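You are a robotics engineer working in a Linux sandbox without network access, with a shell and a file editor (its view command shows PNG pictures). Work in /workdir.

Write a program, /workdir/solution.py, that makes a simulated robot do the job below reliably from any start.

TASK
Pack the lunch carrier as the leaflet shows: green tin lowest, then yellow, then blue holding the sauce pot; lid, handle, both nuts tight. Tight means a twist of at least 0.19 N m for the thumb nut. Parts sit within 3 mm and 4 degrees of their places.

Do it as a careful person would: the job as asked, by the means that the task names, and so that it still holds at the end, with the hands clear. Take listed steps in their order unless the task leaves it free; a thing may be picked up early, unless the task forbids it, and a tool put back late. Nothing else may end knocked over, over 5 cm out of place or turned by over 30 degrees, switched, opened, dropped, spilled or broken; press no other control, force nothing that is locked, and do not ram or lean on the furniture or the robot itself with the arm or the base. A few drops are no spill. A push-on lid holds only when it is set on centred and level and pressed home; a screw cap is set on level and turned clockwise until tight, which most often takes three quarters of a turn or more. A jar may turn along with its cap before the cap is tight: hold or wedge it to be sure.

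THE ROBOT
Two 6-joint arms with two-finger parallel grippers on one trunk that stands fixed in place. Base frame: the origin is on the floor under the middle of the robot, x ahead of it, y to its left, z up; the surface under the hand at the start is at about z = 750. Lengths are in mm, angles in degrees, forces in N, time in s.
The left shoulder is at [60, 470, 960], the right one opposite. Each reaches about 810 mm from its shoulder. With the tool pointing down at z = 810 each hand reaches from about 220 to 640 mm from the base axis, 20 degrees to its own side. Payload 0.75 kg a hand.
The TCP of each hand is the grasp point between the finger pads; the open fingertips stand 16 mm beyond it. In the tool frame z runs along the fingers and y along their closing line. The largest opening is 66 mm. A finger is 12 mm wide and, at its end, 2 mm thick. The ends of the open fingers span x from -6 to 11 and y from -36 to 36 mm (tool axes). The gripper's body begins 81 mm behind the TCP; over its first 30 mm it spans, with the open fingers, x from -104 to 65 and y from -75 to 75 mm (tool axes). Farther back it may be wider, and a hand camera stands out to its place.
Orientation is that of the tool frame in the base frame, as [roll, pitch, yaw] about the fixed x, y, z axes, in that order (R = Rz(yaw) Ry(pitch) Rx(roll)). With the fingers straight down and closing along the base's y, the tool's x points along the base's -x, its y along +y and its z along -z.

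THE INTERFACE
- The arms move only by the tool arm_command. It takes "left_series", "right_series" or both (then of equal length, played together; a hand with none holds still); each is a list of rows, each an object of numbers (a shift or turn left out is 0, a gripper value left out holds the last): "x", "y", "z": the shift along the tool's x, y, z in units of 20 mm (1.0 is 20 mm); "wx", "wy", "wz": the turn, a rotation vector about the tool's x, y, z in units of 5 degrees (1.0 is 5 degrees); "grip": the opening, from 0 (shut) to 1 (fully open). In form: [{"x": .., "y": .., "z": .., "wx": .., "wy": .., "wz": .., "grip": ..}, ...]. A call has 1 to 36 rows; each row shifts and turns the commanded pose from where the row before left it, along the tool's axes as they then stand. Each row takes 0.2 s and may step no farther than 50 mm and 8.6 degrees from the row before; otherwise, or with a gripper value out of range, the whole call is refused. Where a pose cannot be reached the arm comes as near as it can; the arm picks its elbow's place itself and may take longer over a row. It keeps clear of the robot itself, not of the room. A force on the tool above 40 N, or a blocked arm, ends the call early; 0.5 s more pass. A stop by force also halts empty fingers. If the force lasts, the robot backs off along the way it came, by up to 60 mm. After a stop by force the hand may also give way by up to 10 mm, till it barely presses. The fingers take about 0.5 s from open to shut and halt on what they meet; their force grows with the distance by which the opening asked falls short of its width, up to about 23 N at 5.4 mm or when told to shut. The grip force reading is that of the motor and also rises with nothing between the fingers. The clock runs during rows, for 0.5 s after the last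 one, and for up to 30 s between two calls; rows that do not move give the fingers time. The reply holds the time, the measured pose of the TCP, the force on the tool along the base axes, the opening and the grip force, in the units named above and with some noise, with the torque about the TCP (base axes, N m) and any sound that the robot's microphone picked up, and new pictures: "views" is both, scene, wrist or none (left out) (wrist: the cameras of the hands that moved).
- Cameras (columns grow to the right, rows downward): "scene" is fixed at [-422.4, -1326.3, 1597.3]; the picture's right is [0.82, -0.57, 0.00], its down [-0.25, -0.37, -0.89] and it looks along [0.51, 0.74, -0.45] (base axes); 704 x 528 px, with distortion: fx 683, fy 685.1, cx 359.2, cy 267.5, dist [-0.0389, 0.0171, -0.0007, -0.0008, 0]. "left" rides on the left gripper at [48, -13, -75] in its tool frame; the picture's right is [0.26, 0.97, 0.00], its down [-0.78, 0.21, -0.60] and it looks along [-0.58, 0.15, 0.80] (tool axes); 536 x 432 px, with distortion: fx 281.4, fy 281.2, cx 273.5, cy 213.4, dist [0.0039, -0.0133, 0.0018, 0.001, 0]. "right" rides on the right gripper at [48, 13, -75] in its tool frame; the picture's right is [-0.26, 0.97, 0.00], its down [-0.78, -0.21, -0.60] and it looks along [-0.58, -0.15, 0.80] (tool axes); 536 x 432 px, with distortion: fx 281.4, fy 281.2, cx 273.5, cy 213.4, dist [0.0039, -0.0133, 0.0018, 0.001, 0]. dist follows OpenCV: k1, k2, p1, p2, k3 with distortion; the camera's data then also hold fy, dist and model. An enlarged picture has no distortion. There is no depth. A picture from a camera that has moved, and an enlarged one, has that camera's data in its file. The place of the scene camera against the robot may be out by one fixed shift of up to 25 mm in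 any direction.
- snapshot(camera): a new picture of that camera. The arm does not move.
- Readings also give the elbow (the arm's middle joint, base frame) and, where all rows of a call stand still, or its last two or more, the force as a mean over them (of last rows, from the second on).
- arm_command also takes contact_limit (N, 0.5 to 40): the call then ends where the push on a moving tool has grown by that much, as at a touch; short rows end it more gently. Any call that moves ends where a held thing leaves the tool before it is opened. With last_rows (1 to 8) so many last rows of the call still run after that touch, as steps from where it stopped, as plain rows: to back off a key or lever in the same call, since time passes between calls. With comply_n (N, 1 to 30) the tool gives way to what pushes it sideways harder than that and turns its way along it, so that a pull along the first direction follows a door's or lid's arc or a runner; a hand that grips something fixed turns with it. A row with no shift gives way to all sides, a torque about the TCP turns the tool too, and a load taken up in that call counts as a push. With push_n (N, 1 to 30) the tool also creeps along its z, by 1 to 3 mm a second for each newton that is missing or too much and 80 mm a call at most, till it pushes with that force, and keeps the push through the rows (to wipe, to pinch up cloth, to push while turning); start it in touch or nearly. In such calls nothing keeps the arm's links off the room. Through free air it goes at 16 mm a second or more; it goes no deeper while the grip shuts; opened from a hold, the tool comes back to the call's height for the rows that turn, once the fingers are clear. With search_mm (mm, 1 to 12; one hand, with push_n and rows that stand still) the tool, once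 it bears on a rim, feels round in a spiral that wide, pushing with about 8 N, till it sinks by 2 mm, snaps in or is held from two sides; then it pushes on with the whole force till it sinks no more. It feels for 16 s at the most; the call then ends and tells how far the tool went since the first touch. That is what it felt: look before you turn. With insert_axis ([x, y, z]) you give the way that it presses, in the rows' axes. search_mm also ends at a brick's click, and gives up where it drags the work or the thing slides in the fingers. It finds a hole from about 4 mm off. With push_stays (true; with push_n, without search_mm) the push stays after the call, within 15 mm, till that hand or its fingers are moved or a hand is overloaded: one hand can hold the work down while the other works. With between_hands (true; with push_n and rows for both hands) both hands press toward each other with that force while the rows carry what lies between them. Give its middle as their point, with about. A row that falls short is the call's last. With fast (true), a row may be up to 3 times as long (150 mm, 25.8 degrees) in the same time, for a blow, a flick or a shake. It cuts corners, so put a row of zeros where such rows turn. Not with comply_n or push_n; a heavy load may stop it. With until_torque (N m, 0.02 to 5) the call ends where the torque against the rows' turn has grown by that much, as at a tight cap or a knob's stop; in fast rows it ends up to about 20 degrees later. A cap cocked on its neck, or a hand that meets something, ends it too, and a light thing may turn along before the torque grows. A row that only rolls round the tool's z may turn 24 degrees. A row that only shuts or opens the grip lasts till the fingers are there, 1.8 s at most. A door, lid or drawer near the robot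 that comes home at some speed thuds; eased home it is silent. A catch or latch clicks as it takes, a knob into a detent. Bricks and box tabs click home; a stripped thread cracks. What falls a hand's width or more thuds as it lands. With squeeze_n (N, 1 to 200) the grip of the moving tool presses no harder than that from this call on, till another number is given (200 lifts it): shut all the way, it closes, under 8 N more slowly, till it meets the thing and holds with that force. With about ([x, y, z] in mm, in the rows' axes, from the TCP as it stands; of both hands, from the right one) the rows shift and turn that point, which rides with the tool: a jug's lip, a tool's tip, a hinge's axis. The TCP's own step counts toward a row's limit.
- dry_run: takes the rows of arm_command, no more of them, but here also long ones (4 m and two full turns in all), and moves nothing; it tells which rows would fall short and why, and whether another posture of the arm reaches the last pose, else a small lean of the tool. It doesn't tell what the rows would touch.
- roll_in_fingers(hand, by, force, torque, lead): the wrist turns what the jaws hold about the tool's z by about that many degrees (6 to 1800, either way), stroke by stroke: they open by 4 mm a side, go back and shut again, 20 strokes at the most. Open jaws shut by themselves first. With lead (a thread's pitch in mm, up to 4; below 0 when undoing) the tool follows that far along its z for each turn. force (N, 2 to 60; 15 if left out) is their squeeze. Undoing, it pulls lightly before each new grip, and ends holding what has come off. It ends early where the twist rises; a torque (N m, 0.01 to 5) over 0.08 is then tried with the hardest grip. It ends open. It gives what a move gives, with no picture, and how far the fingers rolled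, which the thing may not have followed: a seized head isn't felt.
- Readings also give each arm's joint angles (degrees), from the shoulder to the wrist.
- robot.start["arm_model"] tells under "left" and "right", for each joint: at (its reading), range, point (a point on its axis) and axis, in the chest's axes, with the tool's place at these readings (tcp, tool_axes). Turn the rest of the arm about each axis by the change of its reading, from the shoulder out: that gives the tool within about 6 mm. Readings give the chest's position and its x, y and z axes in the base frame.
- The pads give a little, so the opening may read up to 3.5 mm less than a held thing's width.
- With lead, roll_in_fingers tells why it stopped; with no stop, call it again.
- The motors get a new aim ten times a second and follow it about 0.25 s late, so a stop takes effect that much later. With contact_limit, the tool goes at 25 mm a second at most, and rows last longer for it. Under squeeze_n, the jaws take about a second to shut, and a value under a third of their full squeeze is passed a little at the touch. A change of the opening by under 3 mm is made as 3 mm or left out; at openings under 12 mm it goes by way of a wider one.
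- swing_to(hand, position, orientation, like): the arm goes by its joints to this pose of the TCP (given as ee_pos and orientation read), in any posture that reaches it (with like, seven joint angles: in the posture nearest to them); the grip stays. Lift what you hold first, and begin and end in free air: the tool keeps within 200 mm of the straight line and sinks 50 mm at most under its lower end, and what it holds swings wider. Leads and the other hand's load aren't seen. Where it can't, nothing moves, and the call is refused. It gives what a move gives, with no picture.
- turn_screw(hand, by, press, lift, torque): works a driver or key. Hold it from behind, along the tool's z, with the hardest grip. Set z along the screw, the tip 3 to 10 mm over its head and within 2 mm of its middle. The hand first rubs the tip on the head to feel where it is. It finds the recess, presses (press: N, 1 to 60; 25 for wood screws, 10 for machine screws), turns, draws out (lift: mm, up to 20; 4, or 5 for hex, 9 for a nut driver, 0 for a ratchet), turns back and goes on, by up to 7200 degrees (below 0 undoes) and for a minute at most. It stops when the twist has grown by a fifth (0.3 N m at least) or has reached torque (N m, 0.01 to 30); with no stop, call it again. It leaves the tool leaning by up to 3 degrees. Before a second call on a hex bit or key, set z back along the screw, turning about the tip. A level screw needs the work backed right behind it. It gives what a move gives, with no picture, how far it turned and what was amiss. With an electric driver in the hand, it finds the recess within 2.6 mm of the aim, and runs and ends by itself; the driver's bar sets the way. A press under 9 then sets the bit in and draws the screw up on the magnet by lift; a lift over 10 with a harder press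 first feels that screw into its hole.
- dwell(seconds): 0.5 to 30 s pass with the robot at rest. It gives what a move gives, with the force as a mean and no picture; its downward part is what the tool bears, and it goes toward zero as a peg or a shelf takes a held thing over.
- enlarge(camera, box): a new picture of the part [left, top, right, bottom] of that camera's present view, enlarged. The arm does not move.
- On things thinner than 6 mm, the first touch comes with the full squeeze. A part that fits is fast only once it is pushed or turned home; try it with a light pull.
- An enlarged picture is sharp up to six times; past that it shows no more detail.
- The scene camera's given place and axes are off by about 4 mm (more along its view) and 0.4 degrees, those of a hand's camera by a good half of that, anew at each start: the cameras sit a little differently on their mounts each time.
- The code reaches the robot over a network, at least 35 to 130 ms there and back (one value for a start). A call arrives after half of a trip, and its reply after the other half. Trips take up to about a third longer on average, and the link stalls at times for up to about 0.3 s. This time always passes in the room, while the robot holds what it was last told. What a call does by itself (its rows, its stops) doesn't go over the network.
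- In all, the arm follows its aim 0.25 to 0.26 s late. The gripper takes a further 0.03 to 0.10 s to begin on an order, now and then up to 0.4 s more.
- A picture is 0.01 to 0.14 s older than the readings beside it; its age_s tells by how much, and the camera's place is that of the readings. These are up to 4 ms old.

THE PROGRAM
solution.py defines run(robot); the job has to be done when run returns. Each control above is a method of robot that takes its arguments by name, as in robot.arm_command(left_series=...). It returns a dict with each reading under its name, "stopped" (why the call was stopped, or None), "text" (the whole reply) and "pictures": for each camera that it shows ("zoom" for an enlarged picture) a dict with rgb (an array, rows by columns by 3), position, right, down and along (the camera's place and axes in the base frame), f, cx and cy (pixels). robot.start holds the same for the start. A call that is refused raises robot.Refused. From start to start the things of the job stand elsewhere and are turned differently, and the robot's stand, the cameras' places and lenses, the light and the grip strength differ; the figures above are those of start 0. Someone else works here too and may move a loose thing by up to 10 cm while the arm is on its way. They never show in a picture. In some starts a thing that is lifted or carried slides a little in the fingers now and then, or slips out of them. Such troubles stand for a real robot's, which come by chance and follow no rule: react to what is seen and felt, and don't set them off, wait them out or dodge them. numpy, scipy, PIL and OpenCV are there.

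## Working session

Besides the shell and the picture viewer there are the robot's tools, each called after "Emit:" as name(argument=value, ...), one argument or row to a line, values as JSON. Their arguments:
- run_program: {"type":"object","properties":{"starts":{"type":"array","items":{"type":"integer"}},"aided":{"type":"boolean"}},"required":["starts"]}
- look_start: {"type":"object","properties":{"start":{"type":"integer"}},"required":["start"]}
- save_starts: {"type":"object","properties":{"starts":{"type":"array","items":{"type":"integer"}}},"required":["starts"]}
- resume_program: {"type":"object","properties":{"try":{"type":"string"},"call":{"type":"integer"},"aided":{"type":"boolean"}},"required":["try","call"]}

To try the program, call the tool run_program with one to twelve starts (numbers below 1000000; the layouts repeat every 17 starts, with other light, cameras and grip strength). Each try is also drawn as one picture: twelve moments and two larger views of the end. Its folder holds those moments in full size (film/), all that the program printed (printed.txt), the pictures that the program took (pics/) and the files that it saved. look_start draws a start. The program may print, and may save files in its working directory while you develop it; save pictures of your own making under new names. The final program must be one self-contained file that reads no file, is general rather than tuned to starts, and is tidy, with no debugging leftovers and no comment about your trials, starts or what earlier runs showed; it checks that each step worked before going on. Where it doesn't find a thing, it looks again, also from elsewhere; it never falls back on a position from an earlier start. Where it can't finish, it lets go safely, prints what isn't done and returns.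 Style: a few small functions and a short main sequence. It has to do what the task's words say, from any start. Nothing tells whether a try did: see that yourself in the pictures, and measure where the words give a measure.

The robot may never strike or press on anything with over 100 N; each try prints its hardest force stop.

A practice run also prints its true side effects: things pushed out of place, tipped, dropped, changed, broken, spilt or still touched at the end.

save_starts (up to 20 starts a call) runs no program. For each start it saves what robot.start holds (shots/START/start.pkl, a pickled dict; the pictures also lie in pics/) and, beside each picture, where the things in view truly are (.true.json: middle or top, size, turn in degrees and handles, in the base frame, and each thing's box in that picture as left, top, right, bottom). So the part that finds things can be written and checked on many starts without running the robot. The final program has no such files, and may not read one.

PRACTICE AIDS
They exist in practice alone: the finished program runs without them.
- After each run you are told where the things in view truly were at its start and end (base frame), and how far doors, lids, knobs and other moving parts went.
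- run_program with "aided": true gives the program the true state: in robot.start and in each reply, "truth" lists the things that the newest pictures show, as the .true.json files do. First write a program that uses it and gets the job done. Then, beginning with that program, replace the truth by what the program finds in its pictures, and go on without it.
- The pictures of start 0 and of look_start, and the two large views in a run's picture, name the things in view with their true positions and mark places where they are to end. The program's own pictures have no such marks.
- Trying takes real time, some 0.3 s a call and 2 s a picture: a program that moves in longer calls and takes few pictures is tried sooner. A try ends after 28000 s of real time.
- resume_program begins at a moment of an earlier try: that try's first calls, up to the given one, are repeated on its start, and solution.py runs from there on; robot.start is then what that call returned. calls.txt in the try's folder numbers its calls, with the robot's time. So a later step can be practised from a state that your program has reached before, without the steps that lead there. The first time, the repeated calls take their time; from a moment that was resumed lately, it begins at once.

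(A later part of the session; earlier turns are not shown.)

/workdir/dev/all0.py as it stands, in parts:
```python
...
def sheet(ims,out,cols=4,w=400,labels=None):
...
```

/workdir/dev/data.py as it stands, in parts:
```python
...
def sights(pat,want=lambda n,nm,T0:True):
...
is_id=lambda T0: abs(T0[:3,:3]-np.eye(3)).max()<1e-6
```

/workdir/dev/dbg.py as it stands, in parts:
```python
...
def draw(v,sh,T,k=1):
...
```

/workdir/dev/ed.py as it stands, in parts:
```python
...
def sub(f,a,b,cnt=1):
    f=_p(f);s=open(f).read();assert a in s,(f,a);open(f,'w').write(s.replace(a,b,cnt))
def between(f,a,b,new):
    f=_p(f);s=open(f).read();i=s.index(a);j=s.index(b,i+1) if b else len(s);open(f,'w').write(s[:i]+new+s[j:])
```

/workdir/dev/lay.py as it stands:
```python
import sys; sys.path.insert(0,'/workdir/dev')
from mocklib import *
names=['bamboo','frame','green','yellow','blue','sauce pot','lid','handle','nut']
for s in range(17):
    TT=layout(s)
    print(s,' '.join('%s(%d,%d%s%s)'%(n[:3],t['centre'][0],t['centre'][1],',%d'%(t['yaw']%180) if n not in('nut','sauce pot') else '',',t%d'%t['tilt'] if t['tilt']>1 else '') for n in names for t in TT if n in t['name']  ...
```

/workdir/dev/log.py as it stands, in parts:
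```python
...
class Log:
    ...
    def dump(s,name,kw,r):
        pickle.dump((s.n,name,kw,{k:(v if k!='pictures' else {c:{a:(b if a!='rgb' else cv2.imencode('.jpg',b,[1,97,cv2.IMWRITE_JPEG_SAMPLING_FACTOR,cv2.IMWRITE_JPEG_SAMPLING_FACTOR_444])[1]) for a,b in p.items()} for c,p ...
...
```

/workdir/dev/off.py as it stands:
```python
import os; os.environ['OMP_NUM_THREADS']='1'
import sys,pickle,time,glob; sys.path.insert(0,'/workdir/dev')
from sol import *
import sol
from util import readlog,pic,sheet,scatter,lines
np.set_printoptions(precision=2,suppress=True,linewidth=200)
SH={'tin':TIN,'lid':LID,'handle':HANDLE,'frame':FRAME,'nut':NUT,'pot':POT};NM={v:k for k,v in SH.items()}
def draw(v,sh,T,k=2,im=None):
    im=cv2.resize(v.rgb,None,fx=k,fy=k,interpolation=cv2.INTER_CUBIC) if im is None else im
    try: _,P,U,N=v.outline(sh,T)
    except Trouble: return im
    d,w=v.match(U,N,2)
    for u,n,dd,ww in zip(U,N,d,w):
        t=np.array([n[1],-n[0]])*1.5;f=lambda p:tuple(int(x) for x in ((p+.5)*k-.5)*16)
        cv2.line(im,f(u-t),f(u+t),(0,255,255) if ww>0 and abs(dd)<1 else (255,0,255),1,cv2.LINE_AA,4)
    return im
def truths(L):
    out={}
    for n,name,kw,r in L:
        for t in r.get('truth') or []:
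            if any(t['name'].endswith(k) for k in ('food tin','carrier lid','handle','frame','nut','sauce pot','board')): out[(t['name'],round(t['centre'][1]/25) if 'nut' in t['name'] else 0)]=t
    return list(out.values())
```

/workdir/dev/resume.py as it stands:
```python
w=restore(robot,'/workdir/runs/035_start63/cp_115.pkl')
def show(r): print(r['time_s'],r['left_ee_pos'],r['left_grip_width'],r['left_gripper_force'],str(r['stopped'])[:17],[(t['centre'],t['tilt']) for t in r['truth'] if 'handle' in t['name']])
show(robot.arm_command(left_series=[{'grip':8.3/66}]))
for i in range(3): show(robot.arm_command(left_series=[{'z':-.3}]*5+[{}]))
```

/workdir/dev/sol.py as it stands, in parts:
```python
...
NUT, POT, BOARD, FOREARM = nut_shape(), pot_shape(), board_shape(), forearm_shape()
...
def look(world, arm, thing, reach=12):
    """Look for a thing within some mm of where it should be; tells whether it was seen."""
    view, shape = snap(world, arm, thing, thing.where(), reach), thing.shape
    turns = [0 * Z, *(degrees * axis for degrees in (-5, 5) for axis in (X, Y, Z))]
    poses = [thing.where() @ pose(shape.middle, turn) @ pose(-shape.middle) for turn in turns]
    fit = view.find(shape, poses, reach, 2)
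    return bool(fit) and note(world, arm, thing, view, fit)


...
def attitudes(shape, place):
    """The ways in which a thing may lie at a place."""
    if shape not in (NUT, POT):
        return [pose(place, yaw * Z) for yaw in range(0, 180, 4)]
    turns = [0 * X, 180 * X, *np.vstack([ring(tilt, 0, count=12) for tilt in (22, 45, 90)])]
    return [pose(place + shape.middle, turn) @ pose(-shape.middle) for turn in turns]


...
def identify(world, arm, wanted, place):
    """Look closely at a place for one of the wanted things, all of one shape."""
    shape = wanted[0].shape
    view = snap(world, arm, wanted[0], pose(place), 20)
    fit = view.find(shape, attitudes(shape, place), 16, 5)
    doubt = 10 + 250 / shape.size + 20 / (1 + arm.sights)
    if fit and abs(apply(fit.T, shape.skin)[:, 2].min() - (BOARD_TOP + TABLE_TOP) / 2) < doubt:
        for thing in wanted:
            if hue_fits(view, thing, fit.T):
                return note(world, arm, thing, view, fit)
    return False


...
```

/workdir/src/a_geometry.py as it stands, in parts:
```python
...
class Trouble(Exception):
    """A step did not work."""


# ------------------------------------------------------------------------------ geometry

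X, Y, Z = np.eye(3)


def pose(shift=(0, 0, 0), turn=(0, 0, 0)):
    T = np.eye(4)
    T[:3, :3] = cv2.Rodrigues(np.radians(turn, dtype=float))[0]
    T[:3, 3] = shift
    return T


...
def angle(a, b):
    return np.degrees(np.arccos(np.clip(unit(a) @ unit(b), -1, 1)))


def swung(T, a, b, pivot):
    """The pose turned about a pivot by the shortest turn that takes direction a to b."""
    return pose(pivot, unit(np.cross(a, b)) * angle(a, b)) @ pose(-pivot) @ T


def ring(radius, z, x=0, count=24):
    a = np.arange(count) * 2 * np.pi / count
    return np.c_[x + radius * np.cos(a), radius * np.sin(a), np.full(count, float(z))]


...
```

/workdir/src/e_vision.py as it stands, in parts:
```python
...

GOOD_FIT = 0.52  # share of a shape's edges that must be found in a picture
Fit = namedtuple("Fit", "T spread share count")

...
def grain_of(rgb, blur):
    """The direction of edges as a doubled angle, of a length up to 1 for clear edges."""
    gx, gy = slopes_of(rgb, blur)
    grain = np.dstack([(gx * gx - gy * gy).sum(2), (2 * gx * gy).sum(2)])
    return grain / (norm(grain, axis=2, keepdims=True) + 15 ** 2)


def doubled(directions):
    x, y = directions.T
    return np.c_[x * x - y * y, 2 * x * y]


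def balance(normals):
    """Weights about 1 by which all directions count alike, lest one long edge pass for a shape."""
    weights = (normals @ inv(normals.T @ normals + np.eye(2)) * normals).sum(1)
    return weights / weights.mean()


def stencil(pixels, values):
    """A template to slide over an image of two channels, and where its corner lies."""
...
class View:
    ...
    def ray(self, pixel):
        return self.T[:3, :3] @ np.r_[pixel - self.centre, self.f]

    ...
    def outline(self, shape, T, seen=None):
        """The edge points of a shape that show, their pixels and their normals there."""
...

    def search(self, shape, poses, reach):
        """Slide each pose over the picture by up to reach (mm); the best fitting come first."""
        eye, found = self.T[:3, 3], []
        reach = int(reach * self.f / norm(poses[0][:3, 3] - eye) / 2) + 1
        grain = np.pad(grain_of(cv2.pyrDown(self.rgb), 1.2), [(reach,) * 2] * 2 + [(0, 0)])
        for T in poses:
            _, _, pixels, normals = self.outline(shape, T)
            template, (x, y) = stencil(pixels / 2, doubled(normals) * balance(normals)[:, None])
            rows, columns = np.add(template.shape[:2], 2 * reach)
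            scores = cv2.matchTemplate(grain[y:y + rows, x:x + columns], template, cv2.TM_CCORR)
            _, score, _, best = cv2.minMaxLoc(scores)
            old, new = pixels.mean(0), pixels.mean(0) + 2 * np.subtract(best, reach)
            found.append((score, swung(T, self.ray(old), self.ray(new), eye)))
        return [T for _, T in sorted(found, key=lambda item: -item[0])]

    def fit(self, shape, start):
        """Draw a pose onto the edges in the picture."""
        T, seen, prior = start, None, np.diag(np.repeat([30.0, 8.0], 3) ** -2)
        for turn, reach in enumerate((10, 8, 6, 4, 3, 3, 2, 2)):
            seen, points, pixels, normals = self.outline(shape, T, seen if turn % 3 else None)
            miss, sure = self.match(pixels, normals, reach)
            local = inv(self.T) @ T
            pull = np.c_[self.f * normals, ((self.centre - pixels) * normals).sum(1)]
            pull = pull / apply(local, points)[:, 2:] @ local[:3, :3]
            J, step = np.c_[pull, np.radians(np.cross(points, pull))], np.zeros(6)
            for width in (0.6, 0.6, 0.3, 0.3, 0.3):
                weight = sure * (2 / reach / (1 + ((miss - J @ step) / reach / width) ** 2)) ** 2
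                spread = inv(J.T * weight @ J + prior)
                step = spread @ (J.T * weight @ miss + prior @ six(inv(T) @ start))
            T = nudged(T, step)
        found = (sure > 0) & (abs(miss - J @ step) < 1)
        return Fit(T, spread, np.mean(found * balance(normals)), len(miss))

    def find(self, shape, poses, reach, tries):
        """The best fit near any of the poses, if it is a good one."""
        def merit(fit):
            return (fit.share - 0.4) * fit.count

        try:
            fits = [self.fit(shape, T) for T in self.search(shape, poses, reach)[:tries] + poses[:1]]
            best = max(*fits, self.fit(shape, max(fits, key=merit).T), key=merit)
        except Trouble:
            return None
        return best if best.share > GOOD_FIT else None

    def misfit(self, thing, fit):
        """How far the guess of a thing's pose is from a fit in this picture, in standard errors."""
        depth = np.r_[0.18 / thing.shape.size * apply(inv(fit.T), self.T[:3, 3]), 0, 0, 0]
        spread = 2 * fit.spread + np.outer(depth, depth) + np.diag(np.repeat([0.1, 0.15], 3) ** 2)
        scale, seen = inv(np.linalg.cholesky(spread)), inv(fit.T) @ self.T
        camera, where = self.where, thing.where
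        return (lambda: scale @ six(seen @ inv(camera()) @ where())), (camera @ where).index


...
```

```bash
cd /workdir && cat src/k_*.py; cat dev/dbg.py dev/log.py
```

```text
# ------------------------------------------------------------------------------- the job

SEATS = {"green tin": 6.3, "yellow tin": 44.4, "blue tin": 82.5, "sauce pot": 12.4,
         "lid": 120.6, "handle": 140.6, "nut": 149}  # heights over the foot of the part's base
RING_TOP = 20
HOVER = 30
STROKE = 310  # by which the wrist turns a nut at a time
PITCH = 1
THREAD = 5.3  # left to go after the stroke that starts a nut
TORQUE = 0.26  # N m, well over the 0.19 asked for


def seats(world, part):
    """The poses in its base at which a part may end.  The first nut takes the rod on the right."""
    place = SEATS[part.name] * Z
    if part.shape is NUT:
        taken = [nut.local()[0, 3] for nut in world.stacked()[6:] if nut is not part]
        place -= np.copysign(ROD_X, [*taken, world.frame.where()[1, 0]][0]) * X
    return [pose(place, yaw * Z) for yaw in range(0, 360, 60 if part.shape.small else 180)]


def entry_height(part):
    """How far above its seat a part meets the rods, or the pot its ring."""
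    return (RING_TOP if part.shape is POT else ROD_TOP) - SEATS[part.name] - HOLE_FOOT[part.shape]


@contextmanager
def foreseeing(world, site, part):
    """Plan for a while as if the frame stood at a site and it were this part's turn."""
    before = [(thing, thing.local, thing.holder) for thing in world.things]
    world.frame.local = Guess(site.copy)
    for earlier in world.parts[:world.parts.index(part)]:
        if earlier in world.loose():
            earlier.local, earlier.holder = Guess(seats(world, earlier)[0].copy), world.base(earlier)
    yield
    for thing, local, holder in before:
        thing.local, thing.holder = local, holder


def fitting(world, part, holds):
    """Those of the holds by which a part can be put in its place, the best first."""
    goals = [world.base(part).where() @ seat for seat in seats(world, part)]
    upright = [h for h in holds if part.shape is not NUT or angle(h.grasp[:3, 2], -Z) < 1]
    return usable(world, part, upright, goals, entry_height(part) + HOVER)


def direct_holds(world, part):
    """The holds that take a part from where it lies straight to its place."""
    return fitting(world, part, takes(world, part)) if part.flat or not part.shape.small else []


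def relays(world, part, site, roundabout=True):
    """Moves of a part to where a direct hold brings it to the frame at a site.

    Roundabout moves follow: to where a hand that could fit the part can at least get it,
    or just nearer to the robot.
    """
    def suits(T):
        with foreseeing(world, site, part):
            return usable(world, part, gives, [T], spare=2 * SPARE)

    with foreseeing(world, site, part):
        gives = fitting(world, part, all_holds(world, part))
    yield from moves(world, part, lambda poses, crowd: crowd + 2 * strain(gives, poses)
                     + BARRED * overlap(part.shape, poses, FRAME, site), suits)
    if roundabout:
        arms = {hold.arm for hold in gives} - {hold.arm for hold in takes(world, part)}
        gets = [hold for hold in all_holds(world, part) if hold.arm in arms]
        yield from moves(world, part, lambda poses, crowd: crowd + strain(gets, poses),
                         lambda T: usable(world, part, gets, [T], spare=2 * SPARE))
        far = norm(part.where()[:2, 3]) - 100
        yield from moves(world, part, lambda poses, crowd:
                         crowd + BARRED * (norm(poses[:, :2, 3], axis=1) > far))


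def workable(world, site, spare=SPARE + 2):
    """Whether at a site one hand can turn each nut from above while the other holds the carrier."""
    with foreseeing(world, site, world.parts[6]):
        return rods_in_reach(world, site, 3 * (spare - SPARE)) and all(
            list(lug_holds(world, site @ pose((x, 0, SEATS["nut"])), spare)) for x in (ROD_X, -ROD_X))


def choose_site(world):
    """Choose where the frame is to stand: best between the arms, with a rod toward each."""
    def cost(poses, crowd):
        farther = np.max([reach(arm, poses) for arm in world.arms], 0, initial=585)
        askew = poses[:, 0, 0] ** 2
        return BARRED * ~rods_in_reach(world, poses, 6) + crowd + farther / 50 + 3 * askew

    review(world, world.things)
    world.site = world.frame.where()
    if workable(world, world.site):
        return True
    for hold, _ in moves(world, world.frame, cost, lambda T: workable(world, T)):
        world.site = hold.place
        return True
    raise Trouble("no place for the frame within reach")


def prepare(world, part):
    """Move a low part now if the packed frame would later be in the way of getting it."""
    site = world.site
    with foreseeing(world, site, part):
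        if not overlap(part.shape, part.where(), FRAME, site):
            if direct_holds(world, part) or any(relays(world, part, site, roundabout=False)):
                return True
    return not shift(world, part, relays(world, part, site))


def place_frame(world):
    """Take a step toward having the frame at its site; tells whether it is there now."""
    def cost(poses, _):
        return norm((poses - world.site)[:, :2] * (ROD_X, 0, 0, 1), axis=(1, 2)) / 8

    if workable(world, world.frame.where(), SPARE):
        return True
    if not shift(world, world.frame, moves(world, world.frame, cost, lambda T: workable(world, T))):
        raise Trouble("no place for the frame within reach")
    return False


def tool_for(world, part, seat, height):
    """The tool pose that holds a part at a height above its seat."""
    return world.base(part).where() @ raised(seat, height) @ inv(part.local())


def off_seat(world, part, seat):
    """How far a part is beside its seat, how far above it, and how much it is tilted."""
    T = inv(world.base(part).where() @ seat) @ part.where()
    points = np.outer((1, -1), X) * ROD_X * (not part.shape.small)
    return norm((apply(T, points) - points)[:, :2], axis=1).max(), T[2, 3], angle(T[:3, 2], Z)


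def line_up(world, arm, part, seat):
    """Hold a part so that a dip of the shoulder alone will take its holes onto the rods."""
    entry = entry_height(part)
    arm.glide(tool_for(world, part, seat, entry + HOVER - 5))
    measure(world, arm.other, [part, world.base(part)])
    holes = np.outer((1, -1), X) * ROD_X * (not part.shape.small) + HOLE_FOOT[part.shape] * Z
    dip = DIP * np.degrees(1 / reach(arm, part.where()))

    def miss(q):
        ends = apply(world.base(part).where() @ raised(seat, entry), holes)
        now, then = (apply(arm.tool(p) @ part.local(), holes) - ends for p in (q, q + dip))
        landing = now + (then - now) * now[:, 2:] / (now - then)[:, 2:]
        return np.r_[landing[:, :2].flat, now[:, 2].min() - 6]

    tool = tool_for(world, part, seat, entry)
    arm.glide(arm.tool(arm.line(tool, tool, 1)[0] - 18 * dip), learn=0)
    for within in (1, 0.3):
        trim(arm, miss, within, 2.5)
        look(world, arm.other, part)
        off_seat(world, part, seat)
    return dip


def jiggle(arm, size):
    """Move the tool to and fro by its wrist, so that its load drops into place."""
    star = arm.sway(ring(size, 0, count=7)[np.arange(8) * 3 % 7, :2])
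    arm.follow([*(arm.goal + star.repeat(2, axis=0)), arm.goal], learn=0)


def seated(world, arm, part, seat):
    """Whether the part, which this hand has just let go, is seen to be in its place."""
    if not (part.shape.small and look(world, arm, part)):
        measure(world, arm.other, [part, world.base(part)])
    limits = (4, 3, 3.5) if part.shape.small else (2.6, 1.5, 1.7)
    return np.less(off_seat(world, part, seat), limits).all()


def settle(world, arm, part, seat):
    """Shake a part into its seat and let go."""
    for size in (2, 3, 4, 5):
        arm.grip(0)
        jiggle(arm, size)
        release(world, arm, part, world.base(part))
        if seated(world, arm, part, seat):
            return arm.glide(raised(arm.tool(arm.goal), entry_height(part) + HOVER), 8)
    raise Trouble(f"the {part.name} does not sit right")


def slide_on(world, arm, part, seat):
    """Thread a part on the rods, see that they have gone in, and let it down along them."""
    entry = entry_height(part)
    for _ in range(5):
        dip = line_up(world, arm, part, seat)
        for _ in range(2):
            arm.ease(dip * max(0, off_seat(world, part, seat)[1] - entry + 10))
        seen = look(world, arm if part.shape.small else arm.other, part)
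        _, start, tilt = off_seat(world, part, seat)
        if seen and start + min(part.shape.size, ROD_X) * np.radians(tilt) < entry - 4:
            for height in np.linspace(start, min(start, 8), int(abs(start) / 30) + 2)[1:]:
                arm.glide(tool_for(world, part, seat, height), 4, learn=0.6)
            arm.glide(tool_for(world, part, seat, -5), 3, learn=0)
            return settle(world, arm, part, seat)
    raise Trouble(f"the {part.name} does not go in")


def wound_back(arm, T, grasp):
    """The turn about a nut's axis, at pose T, that leaves the wrist a full stroke to go."""
    return pose(turn=(arm.sign * arm.solve(T @ grasp)[5] + STROKE / 2) * Z)


def start_nut(world, arm, nut, seat):
    """Press a nut on the end of its rod and turn it until it sinks onto the thread."""
    entry = entry_height(nut)
    for _ in range(5):
        dip = line_up(world, arm, nut, seat)
        arm.ease(dip * (off_seat(world, nut, seat)[1] - entry + 9))
        arm.roll(STROKE / 2, dip)
        arm.check_load()
        look(world, arm, nut)
        beside, height, _ = off_seat(world, nut, seat)
        if beside < 9 and height < entry - 4:
            release(world, arm, nut, world.frame)
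        arm.glide(raised(arm.tool(arm.goal), LIFT))
        if not arm.load:
            return
        arm.roll(-STROKE / 2)
    raise Trouble("the nut does not go on its rod")


def fit_part(world, part):
    """Take one step toward having the part in its place; tells whether it is there now."""
    if part in world.stacked():
        return refit(world, part)
    if not (world.stacked() or place_frame(world)):
        return False
    for hold in direct_holds(world, part):
        seat = inv(world.base(part).where()) @ hold.place
        if part.shape is NUT:
            seat = seat @ wound_back(hold.arm, hold.place, hold.grasp)
        pick(world, part, hold)
        go_to(world, hold.arm, tool_for(world, part, seat, entry_height(part) + HOVER))
        (start_nut if part.shape is NUT else slide_on)(world, hold.arm, part, seat)
        return True
    if not shift(world, part, relays(world, part, world.frame.where())):
        raise Trouble(f"no way to bring the {part.name} to the frame")
    return False


def refit(world, part):
    """Go back to a part that is on the frame but has not been seen to sit right."""
    for hold in takes(world, part)[:part.shape is not NUT]:
        seat = max(seats(world, part), key=lambda T: T[:3, 0] @ part.local()[:3, 0])
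        park(world, hold.arm.other)
        approach(world, part, hold)
        settle(world, hold.arm, part, seat)
    return True


def on_thread(world, nut):
    """Set the guess of a nut's height by how far it has been turned."""
    height = SEATS["nut"] + max(0, THREAD - PITCH * nut.turned / 360)
    T = world.frame.where() @ pose((*nut.local()[:2, 3], height))
    world.put(nut, T, world.frame, (6, 6, 0.4, 0.7, 0.7, 15))


def reach_for(world, arm, nut):
    """Bring the fingers round a nut on its rod, ready for a stroke."""
    grasp = grasps(NUT)[0]
    on_thread(world, nut)
    approach(world, nut, Hold(arm, wound_back(arm, nut.where(), grasp) @ grasp))


def stroke(world, arm, nut):
    """Turn a nut on by one stroke, or until it is tight, and wind back; tells how far it went."""
    arm.grip(0)
    if abs(arm.width + 1.5 - GRIP_WIDTH[NUT]) > 2.5:
        raise Trouble("the fingers have missed the nut")
    lead = DIP * np.degrees(PITCH * STROKE / 360 / reach(arm, nut.where()))
    arm.roll(STROKE / 2, lead, until_torque=TORQUE)
    turn = arm.sign * arm.goal[5] + STROKE / 2
    nut.turned += turn
    arm.grip(opening_for(NUT))
    arm.roll(-STROKE / 2, learn=0.5)
    on_thread(world, nut)
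    look(world, arm, nut)
    trim(arm, lambda q: apply(arm.tool(q) - nut.where() @ grasps(NUT)[0], PAD), 1.3, 1.5)
    return turn


def run_down(world, nut):
    """Turn a nut nearly home.  Tight too early, it would lever up the other end of the lid."""
    arm = world.nearer_arm(nut.where()[:3, 3])
    park(world, arm.other)
    reach_for(world, arm, nut)
    while PITCH * nut.turned / 360 < THREAD - 1.4 and stroke(world, arm, nut) > STROKE - 5:
        pass
    arm.glide(raised(arm.tool(arm.goal), LIFT))
    return True


def lug_holds(world, T, spare=SPARE):
    """Tool poses that grip a lug of the carrier below the sweep of the hand on a nut at T."""
    arm, lid = world.nearer_arm(T[:3, 3]).other, world.parts[4]
    holds = [Hold(arm, grasp) for grasp in grasps(LID, (45, 60, 75, 88)) if abs(grasp[1, 1]) > 0.9]
    for hold in usable(world, lid, holds, [raised(lid.where(), h) for h in (-22, -60)], 0, spare):
        tool = hold.place @ hold.grasp
        x, y, z = apply(inv(T) @ tool, hand_shape(OPEN).skin).T
        clear = (np.hypot(x, y) > np.minimum(25 + 0.8 * z, 125)).all()
        if clear and arm.joints(tool @ pose(-LIFT * Z)) is not None:
            yield tool


@contextmanager
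def carrier_held(world, arm, nut):
    """Keep the carrier from turning along with a nut for a while."""
    tool = next(lug_holds(world, nut.where()), None)
    if tool is None:
        raise Trouble("no way to hold the carrier")
    arm.grip(opening_for(LID))
    go_to(world, arm, tool @ pose(-LIFT * Z))
    arm.glide(tool @ pose(-20 * Z))
    arm.glide(tool, 4, learn=0)
    trim(arm, lambda q: apply(arm.tool(q) - tool, PAD), 1.5, 3)
    arm.grip(0)
    try:
        if arm.width < GRIP_WIDTH[LID] / 2:
            raise Lost(world.frame)
        yield
    finally:
        arm.grip(opening_for(LID))
        arm.glide(tool @ pose(-LIFT * Z))


def tighten(world, nut):
    """Turn a nut until, with a fresh grip, it stops the wrist almost at once."""
    arm = world.nearer_arm(nut.where()[:3, 3])
    park(world, arm)
    measure(world, arm.other, [world.parts[4], world.frame])
    with carrier_held(world, arm.other, nut):
        reach_for(world, arm, nut)
        tight = any(stroke(world, arm, nut) < 30 for _ in range(5))
        arm.glide(raised(arm.tool(arm.goal), LIFT))
    return tight


import traceback
DBG=open('dbg.txt','w');G={}
def D(*a):
    r=G.get('r');print('%4d %6.0f'%(r.n,r.t) if r else '',*a,file=DBG,flush=True)
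def truth_of(thing):
    T=thing.where();c=apply(T,(0,0,{TIN:21.3,LID:10,HANDLE:22.7,FRAME:81,NUT:7,POT:11.5}[thing.shape]))
    tt=[t for t in getattr(G['r'],'last',{}).get('truth') or [] if t['name'].replace(' food','').endswith(thing.name) and 'pitcher' not in t['name']]
    if not tt: return ''
    t=min(tt,key=lambda t:norm(c-t['centre']))
    yaw=np.degrees(np.arctan2(T[1,0],T[0,0]))
    return 'err %s yaw %.1f tilt %.1f/%s z %s'%((c-t['centre']).round(1),(yaw-t['yaw']+90)%180-90 if not thing.shape.small else 0,angle(T[:3,2],Z),t['tilt'],t['foot_top_z'])
def draw(v,sh,T,k=1):
    im=cv2.resize(v.rgb,None,fx=k,fy=k,interpolation=cv2.INTER_CUBIC)
    try: _,P,U,N=v.outline(sh,T)
    except Trouble: return im
    d,w=v.match(U,N,2)
    for u,n,dd,ww in zip(U,N,d,w):
        t=np.array([n[1],-n[0]])*1.5;f=lambda p:tuple(int(x) for x in ((p+.5)*k-.5)*16)
        cv2.line(im,f(u-t),f(u+t),(0,255,255) if ww>0 and abs(dd)<1 else (255,0,255),1,cv2.LINE_AA,4)
    return im
os.makedirs('fits',exist_ok=True)
def wrap(name,before=None,after=None,owner=None):
    f=getattr(owner,name) if owner else globals().get(name)
    if f is None: return
    def g(*a,**k):
        if before: before(*a,**k)
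        try: r=f(*a,**k)
        except Trouble as e:
            if not hasattr(e,'told'): e.told=1;D('!!',name,e)
            raise
        if after: after(r,*a,**k)
        return r
    setattr(owner,name,g) if owner else globals().__setitem__(name,g)
def fit_after(r,v,sh,T): G.setdefault('fits',[]).append(r)
def find_before(v,sh,poses,*a,**k): G['fits']=[]
def find_after(r,v,sh,poses,*a,**k):
    b=r or max(G['fits'],key=lambda f:f.share,default=None)
    cv2.imwrite('fits/%04d%s.jpg'%(G['r'].n,'' if r else '_no'),draw(v,sh,b.T if b else poses[0])[...,::-1],[1,85])
    nm=lambda sh:([k for k,s in globals().items() if s is sh]+[o for o in range(70) if hand_shape(o) is sh])[0];C=inv(v.T)
    with open('sights.pkl','ab') as f: pickle.dump((G['r'].n,nm(sh),v.T,C@poses[0],b and (C@b.T,b.share),[(nm(s),C@T) for s,T in v.bodies]),f)
    if not r: D('  no fit',[k for k,s in globals().items() if s is sh][0],poses[0][:3,3].round(),b and '%.2f/%d'%(b.share,b.count))
wrap('fit',None,fit_after,View);wrap('find',find_before,find_after,View)
def note_after(r,w,a,t,v,f): D('  saw',t.name,a.side[0],'%.2f/%d'%(f.share,f.count),'n',t.sights,'flat' if t.flat else '',t.where()[:3,3].round(1),truth_of(t))
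wrap('note',None,note_after)
def checkpoint(w,tag=''):
    b=w.belief;cov=cho_solve(b.equations()[0],np.eye(len(b.x))[:,:48])[:48]
    ref=lambda h:None if h is None else 'frame' if h is w.frame else 'blue' if h is w.parts[2] else h.side
    S=dict(site=w.site,n=G['r'].n,x=b.x[:48],cov=cov,start=G['start'],board=w.board.local and w.board.where(),
      things=[(t.local and t.local(),ref(t.holder),{k:v for k,v in vars(t).items() if k not in ('local','holder','shape')}) for t in w.things],
      arms=[({k:getattr(a,k) for k in ('aim','goal','way','bias','opening','sights','q','reading','width')},a.load and w.things.index(a.load)) for a in w.arms])
    pickle.dump(S,open('cp_%d.pkl'%G['r'].n,'wb'));D('== checkpoint',tag,'cpu %.0f'%time.process_time(),'unknowns',len(b.x))
def restore(robot,path):
    S=pickle.load(open(path,'rb'));robot.start=G['start']=S['start'];robot.n=S['n'];w=World(robot);b=w.belief
    info=inv(S['cov'])-np.diag(b.sigma**-2);e,V=np.linalg.eigh(info);e=np.maximum(e,1e-6);A=np.sqrt(e)[:,None]*V.T
    m=np.linalg.solve(A.T@A,inv(S['cov'])@S['x']);b.x[:48]=S['x'];b.facts.append([lambda:A@(b.x[:48]-m),np.arange(48),A])
    w.put(w.board,S['board']);w.site=S.get('site')
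    for a,(d,l) in zip(w.arms,S['arms']): vars(a).update(d);a.load=None if l is None else w.things[l]
    for t,(T,h,d) in zip(w.things,S['things']):
        vars(t).update(d);t.holder={None:None,'frame':w.frame,'blue':w.parts[2],'left':w.arms[0],'right':w.arms[1]}[h]
        t.local=None if T is None else b.near(T,np.repeat((1,.5) if t.sights else (15,15),3))
    return w
wrap('choose_site',lambda w:checkpoint(w,'choose_site'),lambda r,w:D('SITE',six(w.site).round()))
wrap('fit_part',lambda w,p:checkpoint(w,'fit_part '+p.name))
for _n in ('slide_on','start_nut'): wrap(_n,lambda w,a,p,*r,_n=_n:checkpoint(w,_n+' '+p.name))
for _n in ('run_down','tighten'): wrap(_n,lambda w,p,_n=_n:checkpoint(w,_n+' '+p.name))
def roll_after(r,a,to,*x,**k):
    L=G['r'].last;D(' roll',a.side[0],'q6 %.0f'%(a.q[5]*a.sign),apply(a.reading,PAD).round(1),'w',a.width,'F',L.get(a.side+'_contact_force'),'Mz',L.get(a.side+'_torque')[2])
wrap('roll',None,roll_after,Arm)
wrap('pick',lambda w,t,m:D('PICK',t.name,m.arm.side,'lean %.0f'%angle(m.grasp[:3,2],-Z),six(m.grasp)[:3].round(),'->',six(m.place).round()),lambda r,w,t,m:D(' held',m.arm.width))
wrap('trim',lambda *a,**k:G.__setitem__('n0',G['r'].n),lambda r,a,m,*x,**k:D(' trimmed in',G['r'].n-G['n0'],m(a.q).round(1),'w',a.width))
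wrap('off_seat',None,lambda r,w,p,s:D(' off_seat',p.name,np.round(r,1)))
wrap('scan',lambda w,a,c,s:D('SCAN',a.side,c.round()))
wrap('release',lambda w,a,*h:D(' let go',a.width))
wrap('recover',lambda w,e:checkpoint(w,'RECOVER %s'%e))
for _n in ('face','travel','measure','shift','plan_fitting','set_down','line_up','lower','search'): wrap(_n)
wrap('send',owner=Arm)
wrap('survey',None,lambda r,w:D('SURVEYED board',six(w.board.where()).round(1),*['\n   '+str(w.belief.x[a.errors].round(1)) for a in w.arms]))
wrap('__init__',lambda w,r:G.update(w=w),owner=World)
_run=run
def run(robot):
    if time.time()-os.path.getmtime('/workdir/solution.py')>900: return print('late')
    fresh=len(robot.start.get('pictures') or {})>2;robot=G['r']=Log(robot);G['start']=robot.start
    try:
        if fresh: return _run(robot)
        globals()['robot']=robot;exec(open('/workdir/dev/resume.py').read(),globals())
    except Exception: D(traceback.format_exc());print(traceback.format_exc()[-120:])
    finally: checkpoint(G['w'],'END')
MOV=open('mov.txt','w')
def follow_after(r,a,path,*x,**k): print(G['r'].n,a.side[0],len(path),'goal',a.goal.round(1),'miss',(a.q-a.goal).round(2),'bias',a.bias.round(2),'way',a.way.astype(int),'tcp',(a.where()-a.tool(a.goal))[:3,3].round(1),file=MOV,flush=True)
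wrap('follow',None,follow_after,Arm)
import pickle, time, os, sys
np.set_printoptions(precision=2,suppress=True,linewidth=200)
cv2.setNumThreads(1)
try:
    import threadpoolctl; threadpoolctl.threadpool_limits(1)
except Exception: pass
T0=time.time();LIMIT=6000
class Log:
    def __init__(s,robot): s.r=robot;s.start=robot.start;s.Refused=robot.Refused;s.f=open('log.pkl','wb');s.n=0;s.t=0;s.dump('start',{},robot.start)
    def dump(s,name,kw,r):
        pickle.dump((s.n,name,kw,{k:(v if k!='pictures' else {c:{a:(b if a!='rgb' else cv2.imencode('.jpg',b,[1,97,cv2.IMWRITE_JPEG_SAMPLING_FACTOR,cv2.IMWRITE_JPEG_SAMPLING_FACTOR_444])[1]) for a,b in p.items()} for c,p in v.items()}) for k,v in r.items()}),s.f);s.f.flush()
    def __getattr__(s,name):
        def call(**kw):
            if time.time()-T0>LIMIT: raise RuntimeError('real time')
            t0=time.time();r=getattr(s.r,name)(**kw);r['real']=time.time()-t0;s.n+=1;s.t=r.get('time_s',s.t);s.last=r;s.dump(name,kw,r)
            return r
        return call
```

```bash
cd /workdir && cat dev/data.py; echo ------; cat tmp/t.py; echo -----; cat dev/ed.py; echo ----; cat dev/mocklib.py; echo ----; cat dev/mock.py; ls runs* 2>/dev/null | head; ls; nproc
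```

```text
import sys; sys.path.insert(0,'/workdir/dev')
from off import *
MID={'TIN':21.3,'LID':10,'HANDLE':22.7,'FRAME':81,'NUT':7,'POT':11.5};KEY={'TIN':'food tin','LID':'carrier lid','HANDLE':'carrier handle','FRAME':'carrier frame','NUT':'thumb nut','POT':'sauce pot'}
def shp(k): return hand_shape(k) if isinstance(k,int) else getattr(sol,k)
def sights(pat,want=lambda n,nm,T0:True):
    for d in sorted(glob.glob('/workdir/runs/'+pat.replace(':','_start'))):
        S={};f=open(d+'/sights.pkl','rb')
        while True:
            try: s=pickle.load(f);S[s[0]]=s
            except EOFError: break
        f=open(d+'/log.pkl','rb')
        while True:
            try: n,name,kw,r=pickle.load(f)
            except EOFError: break
            if n in S:
                _,nm,C,T0,b,bodies=S[n]
                if not want(n,nm,C@T0): continue
                p=dict(r['pictures']['zoom']);p['rgb']=cv2.imdecode(p['rgb'],1)
                v=View(p,Guess(C.copy),[(shp(k),C@T) for k,T in bodies])
                yield d[-11:].replace('_start',':').lstrip('/s'),n,nm,v,C@T0,b and (C@b[0],b[1]),[t for t in r.get('truth') or [] if KEY[nm.rstrip('0123456')] in t['name']]
def error(nm,T,tt):
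    if not tt: return 99,0,0
    c=apply(T,MID[nm]*Z);t=min(tt,key=lambda t:norm(c-t['centre']));yaw=np.degrees(np.arctan2(T[1,0],T[0,0]))
    return norm(c-t['centre']),0 if nm in('NUT','POT') else abs((yaw-t['yaw']+90)%180-90),abs(angle(T[:3,2],Z)-t['tilt'])
is_id=lambda T0: abs(T0[:3,:3]-np.eye(3)).max()<1e-6
------
import sys; sys.path.insert(0,'/workdir/dev')
from data import *
D=list(sights('035:52',lambda n,nm,T0:n in (42,135,187,193,205,281,314,357)))
sol.GOOD_FIT=0;ims=[];lab=[]
for d,n,nm,v,T0,b,tt in D:
    P=[pose(T0[:3,3]+NUT.middle,-a*Y)@pose(-NUT.middle) for a in (44,48,52)]
    f=v.find(NUT,P,24,3);ims.append(draw(v,NUT,f.T,1));lab.append('%d %.2f'%(n,f.share))
sheet(ims,'/workdir/tmp/s.png',4,330,lab)
-----
def _p(f):
    import glob;return f if '/' in f else glob.glob('/workdir/src/'+f+'_*.py')[0]
def sub(f,a,b,cnt=1):
    f=_p(f);s=open(f).read();assert a in s,(f,a);open(f,'w').write(s.replace(a,b,cnt))
def between(f,a,b,new):
    f=_p(f);s=open(f).read();i=s.index(a);j=s.index(b,i+1) if b else len(s);open(f,'w').write(s[:i]+new+s[j:])
----
# kinematic dry run of the planner on the true layouts
import sys; sys.path.insert(0,'/workdir/dev')
from off import *
import json
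def layout(s):
    seen={}
    for f in glob.glob(f'/workdir/shots/{s}/pics/*.true.json'):
        d=json.load(open(f))
        for t in (d if isinstance(d,list) else d.get('things',d)): seen[(t['name'],tuple(t['centre']))]=t
    return list(seen.values())
def follow(a,path,learn=1,**k): a.q=a.goal=path[-1];a.reading=a.links(a.q)[5];a.rows=getattr(a,'rows',0)+len(path)
def grip(a,o,**k): a.opening=o;a.width=o or 22
def check(a):
    if a.load: a.width=GRIP_WIDTH[a.load.shape]
Arm.follow=follow;Arm.grip=grip;Arm.check_load=check
def look(w,a,t,reach=0): t.sights+=1;t.flat=t.where()[2,2]>.995;return True
sol.look=look
out=[]
_pick=sol.pick
def pick(w,t,m):
    out.append('%s:%s%d>(%d,%d,%d)'%(t.name.split()[0],m.arm.side[0],angle(m.grasp[:3,2],-Z),*six(m.place)[[0,1,5]]) if m.place[2,3]<760 else '%s:%s%d'%(t.name.split()[0].upper(),m.arm.side[0],angle(m.grasp[:3,2],-Z)));_pick(w,t,m)
sol.pick=pick
def stroke(w,a,n): n.turned+=310;return 310 if n.turned<1600 else 5
sol.stroke=stroke
_go=sol.go_to
def go_to(w,a,T):
    if angle(T[:3,2],-Z)>44.5 and not a.load: out.append('hold:%s%d'%(a.side[0],angle(T[:3,2],-Z)))
    _go(w,a,T)
sol.go_to=go_to

_d=open('/workdir/dev/dbg.py').read();G={}
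exec(_d[_d.index('def restore'):_d.index("wrap('choose_site'")])
def load(path): return restore(type('R',(),{}),path)
def setup(s,jig=0):
    rng=np.random.default_rng(s);st=pickle.load(open(f'/workdir/shots/{s%17}/start.pkl','rb'));w=World(type('R',(),{'start':st}));out.clear()
    TT=layout(s%17);b=[t for t in TT if 'bamboo' in t['name']][0];w.put(w.board,pose([*b['centre'][:2],758],(b['yaw']+90)*Z))
    for a in w.arms: w.belief.x[a.errors[12:15]]=rng.normal(0,5,3)*(s>16)
    for t in TT:
        for th in w.missing():
            if t['name'].replace(' food','').endswith(th.name) and 'pitcher' not in t['name']:
                T=pose(t['centre'],t['tilt']*np.sign(t['centre'][0]-b['centre'][0])*Y)@pose(-t['size'][2]/2*Z,t['yaw']*Z);w.put(th,T);look(w,0,th);break
    if jig:
        th=w.things[rng.integers(9)]
        for _ in range(50):
            T=pose(np.r_[rng.uniform(-jig,jig,2),0])@th.where()
            if not in_the_way(w,th,T) and abs(T[0,3]-b['centre'][0])<115: w.put(th,T);look(w,0,th);break
    for a in w.arms: park(w,a)
    f,g=w.parts[6:]
    if f.where()[1,3]>g.where()[1,3]: f.__dict__,g.__dict__=g.__dict__,f.__dict__
    return w
sm=lambda hs:sorted({h.arm.side[0]+'%d'%round(angle(h.grasp[:3,2],-Z)) for h in hs})
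----
import sys; sys.path.insert(0,'/workdir/dev')
from mocklib import *
jig=float(os.environ.get('JIG',0))
for s in map(int,sys.argv[1:]):
    t0=time.time();w=setup(s,jig)
    try:
        choose_site(w)
        for part in w.parts[3:]:
            for k in range(8):
                if prepare(w,part): break
            else: raise Trouble('too many')
        for part in w.parts:
            for k in range(8):
                if fit_part(w,part): break
            else: raise Trouble('too many')
        for n in w.parts[:5:-1]: tighten(w,n)
        withdraw(w)
    except Trouble as e:
        import traceback
        out.append('!!! %s %s'%(e,[f.name for f in traceback.extract_tb(e.__traceback__)][1:]))
        if 'no way to bring' in str(e):
            tb=e.__traceback__
            while tb.tb_next: tb=tb.tb_next
            g=fitting(w,part,all_holds(w,part));sm=lambda hs:sorted({h.arm.side[0]+'%d'%angle(h.grasp[:3,2],-Z) for h in hs})
            out.append('at %s takes %s gives %s'%(six(part.where()).round(),sm(takes(w,part)),sm(g)))
            if os.environ.get('X'): exec(open('/workdir/dev/x.py').read())
    print(s,len(out),' '.join(out),'| %.0fs'%(time.time()-t0),flush=True)
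002_start1
003_start1
004_start1
005_start1
005_start5
005_start8
006_start1
007_start1
007_start9
008_start1
dev
pics
runs
shots
solution.py
src
start0
tmp
2
```

```bash
cd /workdir && ls runs | tail -30 && cat dev/off.py && cat dev/mk.py && python dev/lay.py 2>&1 | head -60
```

```text
018_start9
019_start9
020_start9
021_start9
022_start9
023_start9
024_start9
025_start9
026_start9
027_start9
028_start9
029_start9
030_start9
031_start9
032_start9
033_start9
034_start37
034_start41
035_start51
035_start52
035_start55
035_start56
035_start57
035_start58
035_start61
035_start63
035_start64
035_start65
036_start63
037_start63
import os; os.environ['OMP_NUM_THREADS']='1'
import sys,pickle,time,glob; sys.path.insert(0,'/workdir/dev')
from sol import *
import sol
from util import readlog,pic,sheet,scatter,lines
np.set_printoptions(precision=2,suppress=True,linewidth=200)
SH={'tin':TIN,'lid':LID,'handle':HANDLE,'frame':FRAME,'nut':NUT,'pot':POT};NM={v:k for k,v in SH.items()}
def draw(v,sh,T,k=2,im=None):
    im=cv2.resize(v.rgb,None,fx=k,fy=k,interpolation=cv2.INTER_CUBIC) if im is None else im
    try: _,P,U,N=v.outline(sh,T)
    except Trouble: return im
    d,w=v.match(U,N,2)
    for u,n,dd,ww in zip(U,N,d,w):
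        t=np.array([n[1],-n[0]])*1.5;f=lambda p:tuple(int(x) for x in ((p+.5)*k-.5)*16)
        cv2.line(im,f(u-t),f(u+t),(0,255,255) if ww>0 and abs(dd)<1 else (255,0,255),1,cv2.LINE_AA,4)
    return im
def truths(L):
    out={}
    for n,name,kw,r in L:
        for t in r.get('truth') or []:
            if any(t['name'].endswith(k) for k in ('food tin','carrier lid','handle','frame','nut','sauce pot','board')): out[(t['name'],round(t['centre'][1]/25) if 'nut' in t['name'] else 0)]=t
    return list(out.values())
import glob,sys
def source(): return ''.join(open(f).read() for f in sorted(glob.glob('/workdir/src/[a-z]_*.py')))
if __name__=='__main__':
    s=source()
    open('/workdir/dev/sol.py','w').write(s)
    for f in sys.argv[1:]: s+='\n\n'+open('/workdir/dev/'+f).read()
    open('/workdir/solution.py','w').write(s.rstrip()+'\n')
0 bam(481,-39,90) fra(516,-39,90) gre(522,146,90) yel(436,-224,90) blu(496,359,138) sau(416,167) lid(525,-369,90) han(406,-33,90) nut(438,-371) nut(598,-217,t39)
1 bam(489,-36,89) fra(524,-36,89) gre(532,148,89) yel(441,-220,89) blu(478,376,162) sau(440,192) lid(482,-414,27) han(414,-30,89) nut(526,-188) nut(374,-116,t52)
2 bam(489,0,91) fra(524,1,91) gre(525,186,91) yel(440,-205,7) blu(412,387,69) sau(378,225) lid(558,-360,166) han(414,4,91) nut(562,-133) nut(594,-212)
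3 bam(345,50,90) fra(371,60,96) gre(385,235,90) yel(300,-135,90) blu(288,473,65) sau(267,243) lid(296,-319,97) han(270,55,90) nut(400,-99) nut(415,-145)
4 bam(538,-92,90) fra(573,-91,90) gre(577,94,90) yel(492,-253,2) blu(501,286,121) sau(462,78) lid(654,-418,91,t9) han(440,-36,85) nut(464,-356) nut(641,-287)
5 bam(387,70,90) fra(422,71,90) gre(426,256,90) yel(309,-196,93) blu(361,490,14) sau(325,210) lid(471,-248,124) han(312,75,90) nut(409,-75) nut(356,-39)
6 bam(544,-110,90) fra(579,-110,90) gre(523,96,92) yel(500,-295,90) blu(566,287,73) sau(428,57,t26) lid(505,-485,166) han(447,-106,86) nut(635,-220) nut(583,-282)
7 bam(445,-3,90) fra(480,-3,90) gre(483,183,90) yel(400,-163,6) blu(361,383,117) sau(327,215,t24) lid(492,-332,90) han(345,50,78) nut(553,-191) nut(382,-306)
8 bam(495,0,90) fra(530,0,90) gre(535,185,90) yel(437,-173,25) blu(531,354,158) sau(400,222) lid(503,-376,172) han(420,5,90) nut(565,-135) nut(592,-217)
9 bam(395,-64,90) fra(430,-64,90) gre(435,121,90) yel(351,-249,90) blu(413,310,33) sau(296,61) lid(460,-433,12) han(320,-59,90) nut(436,-176) nut(497,-248)
10 bam(436,81,89) fra(471,80,89) gre(479,265,89) yel(389,-104,89) blu(468,447,31) sau(367,220) lid(453,-299,177) han(361,87,89) nut(492,-206) nut(323,131,t52)
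11 bam(445,50,90) fra(480,50,90) gre(526,274,178) yel(400,-135,90) blu(423,434,0) sau(340,196) lid(507,-334,85) han(368,67,78) nut(559,-196,t49) nut(368,-262)
12 bam(495,100,90) fra(530,100,90) gre(523,278,5) yel(450,-85,90) blu(461,514,172) sau(437,404) lid(593,-222,72) han(388,90,90) nut(565,-35) nut(439,137)
13 bam(395,-50,90) fra(430,-50,90) gre(435,135,90) yel(350,-235,90) blu(401,322,148) sau(276,196,t20) lid(462,-429,9) han(320,-45,90) nut(447,-276) nut(349,-341)
14 bam(489,18,89) fra(524,18,89) gre(531,202,89) yel(442,-167,89) blu(439,393,102) sau(396,162) lid(561,-366,150) han(414,24,89) nut(604,-135,t38) nut(425,-297)
15 bam(445,-100,90) fra(480,-100,90) gre(485,85,90) yel(400,-285,90) blu(410,311,155) sau(343,46) lid(452,-474,147) han(370,-95,90) nut(327,-53,t34) nut(514,-208)
16 bam(488,-94,89) fra(523,-95,89) gre(571,140,178) yel(440,-279,89) blu(500,321,9) sau(400,142) lid(546,-487,174) han(455,53,6) nut(584,45) nut(428,-406)
```

```bash
cd /workdir && cat > tmp/e.py <<'EOF'
import sys; sys.path.insert(0,'/workdir/dev')
from ed import *
between('e','    def search(self','    def fit(self','''    def search(self, shape, poses, reach):
        """Slide each pose over the picture by up to reach (mm); the best fitting come first."""
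        def slid(T):
            _, _, pixels, normals = self.outline(shape, T)
            template, (x, y) = stencil(pixels / 2, doubled(normals) * balance(normals)[:, None])
            rows, columns = np.add(template.shape[:2], 2 * reach)
            scores = cv2.matchTemplate(grain[y:y + rows, x:x + columns], template, cv2.TM_CCORR)
            _, score, _, best = cv2.minMaxLoc(scores)
            old, new = pixels.mean(0), pixels.mean(0) + 2 * np.subtract(best, reach)
            return score, swung(T, self.ray(old), self.ray(new), eye)

        eye = self.T[:3, 3]
        reach = int(reach * self.f / norm(poses[0][:3, 3] - eye) / 2) + 1
        grain = np.pad(grain_of(cv2.pyrDown(self.rgb), 1.2), [(reach,) * 2] * 2 + [(0, 0)])
        return [T for _, T in sorted(attempts(slid, poses), key=lambda item: -item[0])]

''')
between('e','    def find(self','    def misfit(self','''    def find(self, shape, poses, reach, tries, least):
        """The best fit near any of the poses, if at least that share of its edges is found."""
        def merit(fit):
            return (fit.share - 0.4) * fit.count

        starts, fits = self.search(shape, poses, reach)[:tries] + poses[:1], []
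        for _ in range(2):
            fits = sorted([*fits, *attempts(lambda T: self.fit(shape, T), starts)], key=merit)[-1:]
            starts = [fit.T for fit in fits]
        return next((fit for fit in fits if fit.share > least), None)

''')
sub('e','''GOOD_FIT = 0.52  # share of a shape's edges that must be found in a picture
''','')
sub('a','''    """A step did not work."""

''','''    """A step did not work."""


def attempts(action, items):
    """The results of an action for those of the items with which it works."""
    for item in items:
        with suppress(Trouble):
            yield action(item)

''')
sub('g','view.find(shape, poses, reach, 2)','view.find(shape, poses, reach, 2, 0.52)')
sub('h','view.find(shape, attitudes(shape, place), 16, 5)','view.find(shape, attitudes(shape, place), 16, 5, 0.63)')
EOF
python tmp/e.py && python dev/mk.py log.py dbg.py && cat > tmp/t.py <<'EOF'
import sys; sys.path.insert(0,'/workdir/dev')
from data import *
ims=[];lab=[]
def att(place):
    turns = [0 * X, 180 * X, *np.vstack([ring(tilt, 0, count=16) for tilt in (20,38,55,90)])]
    return [pose(place + NUT.middle, turn) @ pose(-NUT.middle) for turn in turns]
keep=[]
for pat in ('035:51','035:52','035:61'):
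  for d,n,nm,v,T0,b,tt in sights(pat,lambda n,nm,T0:nm=='NUT' and is_id(T0)):
    t=[t for t in tt if t['tilt']>20 and norm(np.array(t['centre'][:2])-T0[:2,3])<30]
    if not t: continue
    f=v.find(NUT,att(T0[:3,3]),20,8,0)
    if f is None: print(d,n,'none');continue
    keep.append((d,n,v.rgb,v.f,v.centre,v.T,T0,t[0]))
    ims.append(draw(v,NUT,f.T,1));lab.append('%s %d %.2f t%.0f/%.0f'%(d[-2:],n,f.share,angle(f.T[:3,2],Z),t[0]['tilt']))
print(lab)
pickle.dump(keep,open('tmp/tilted.pkl','wb'))
sheet(ims[::2],'/workdir/tmp/s.png',4,300,lab[::2])
EOF
time python tmp/t.py
```

```text
['51 35 0.73 t39/39', '52 42 0.70 t52/52', '52 50 0.71 t52/52', '52 70 0.80 t53/52', '52 135 0.38 t39/52', '52 153 0.71 t53/52', '52 159 0.81 t53/52', '52 174 0.79 t53/52', '52 180 0.72 t53/52', '52 187 0.58 t52/52', '52 193 0.39 t16/52', '52 205 0.48 t57/52', '52 211 0.84 t53/52', '52 219 0.39 t32/52', '52 281 0.30 t35/52', '52 292 0.51 t58/52', '52 300 0.65 t52/52', '52 314 0.74 t52/52', '52 326 0.73 t46/52', '52 337 0.77 t53/52', '52 343 0.41 t22/52', '52 352 0.39 t20/52', '52 357 0.34 t18/52', '52 370 0.62 t18/52', '52 381 0.53 t52/52', '52 809 0.50 t23/47', '52 813 0.48 t35/47', '52 817 0.81 t47/47', '61 38 0.69 t52/52', '61 52 0.85 t52/52', '61 576 0.92 t46/47']
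real	0m11.162s
user	0m10.915s
sys	0m0.196s
```

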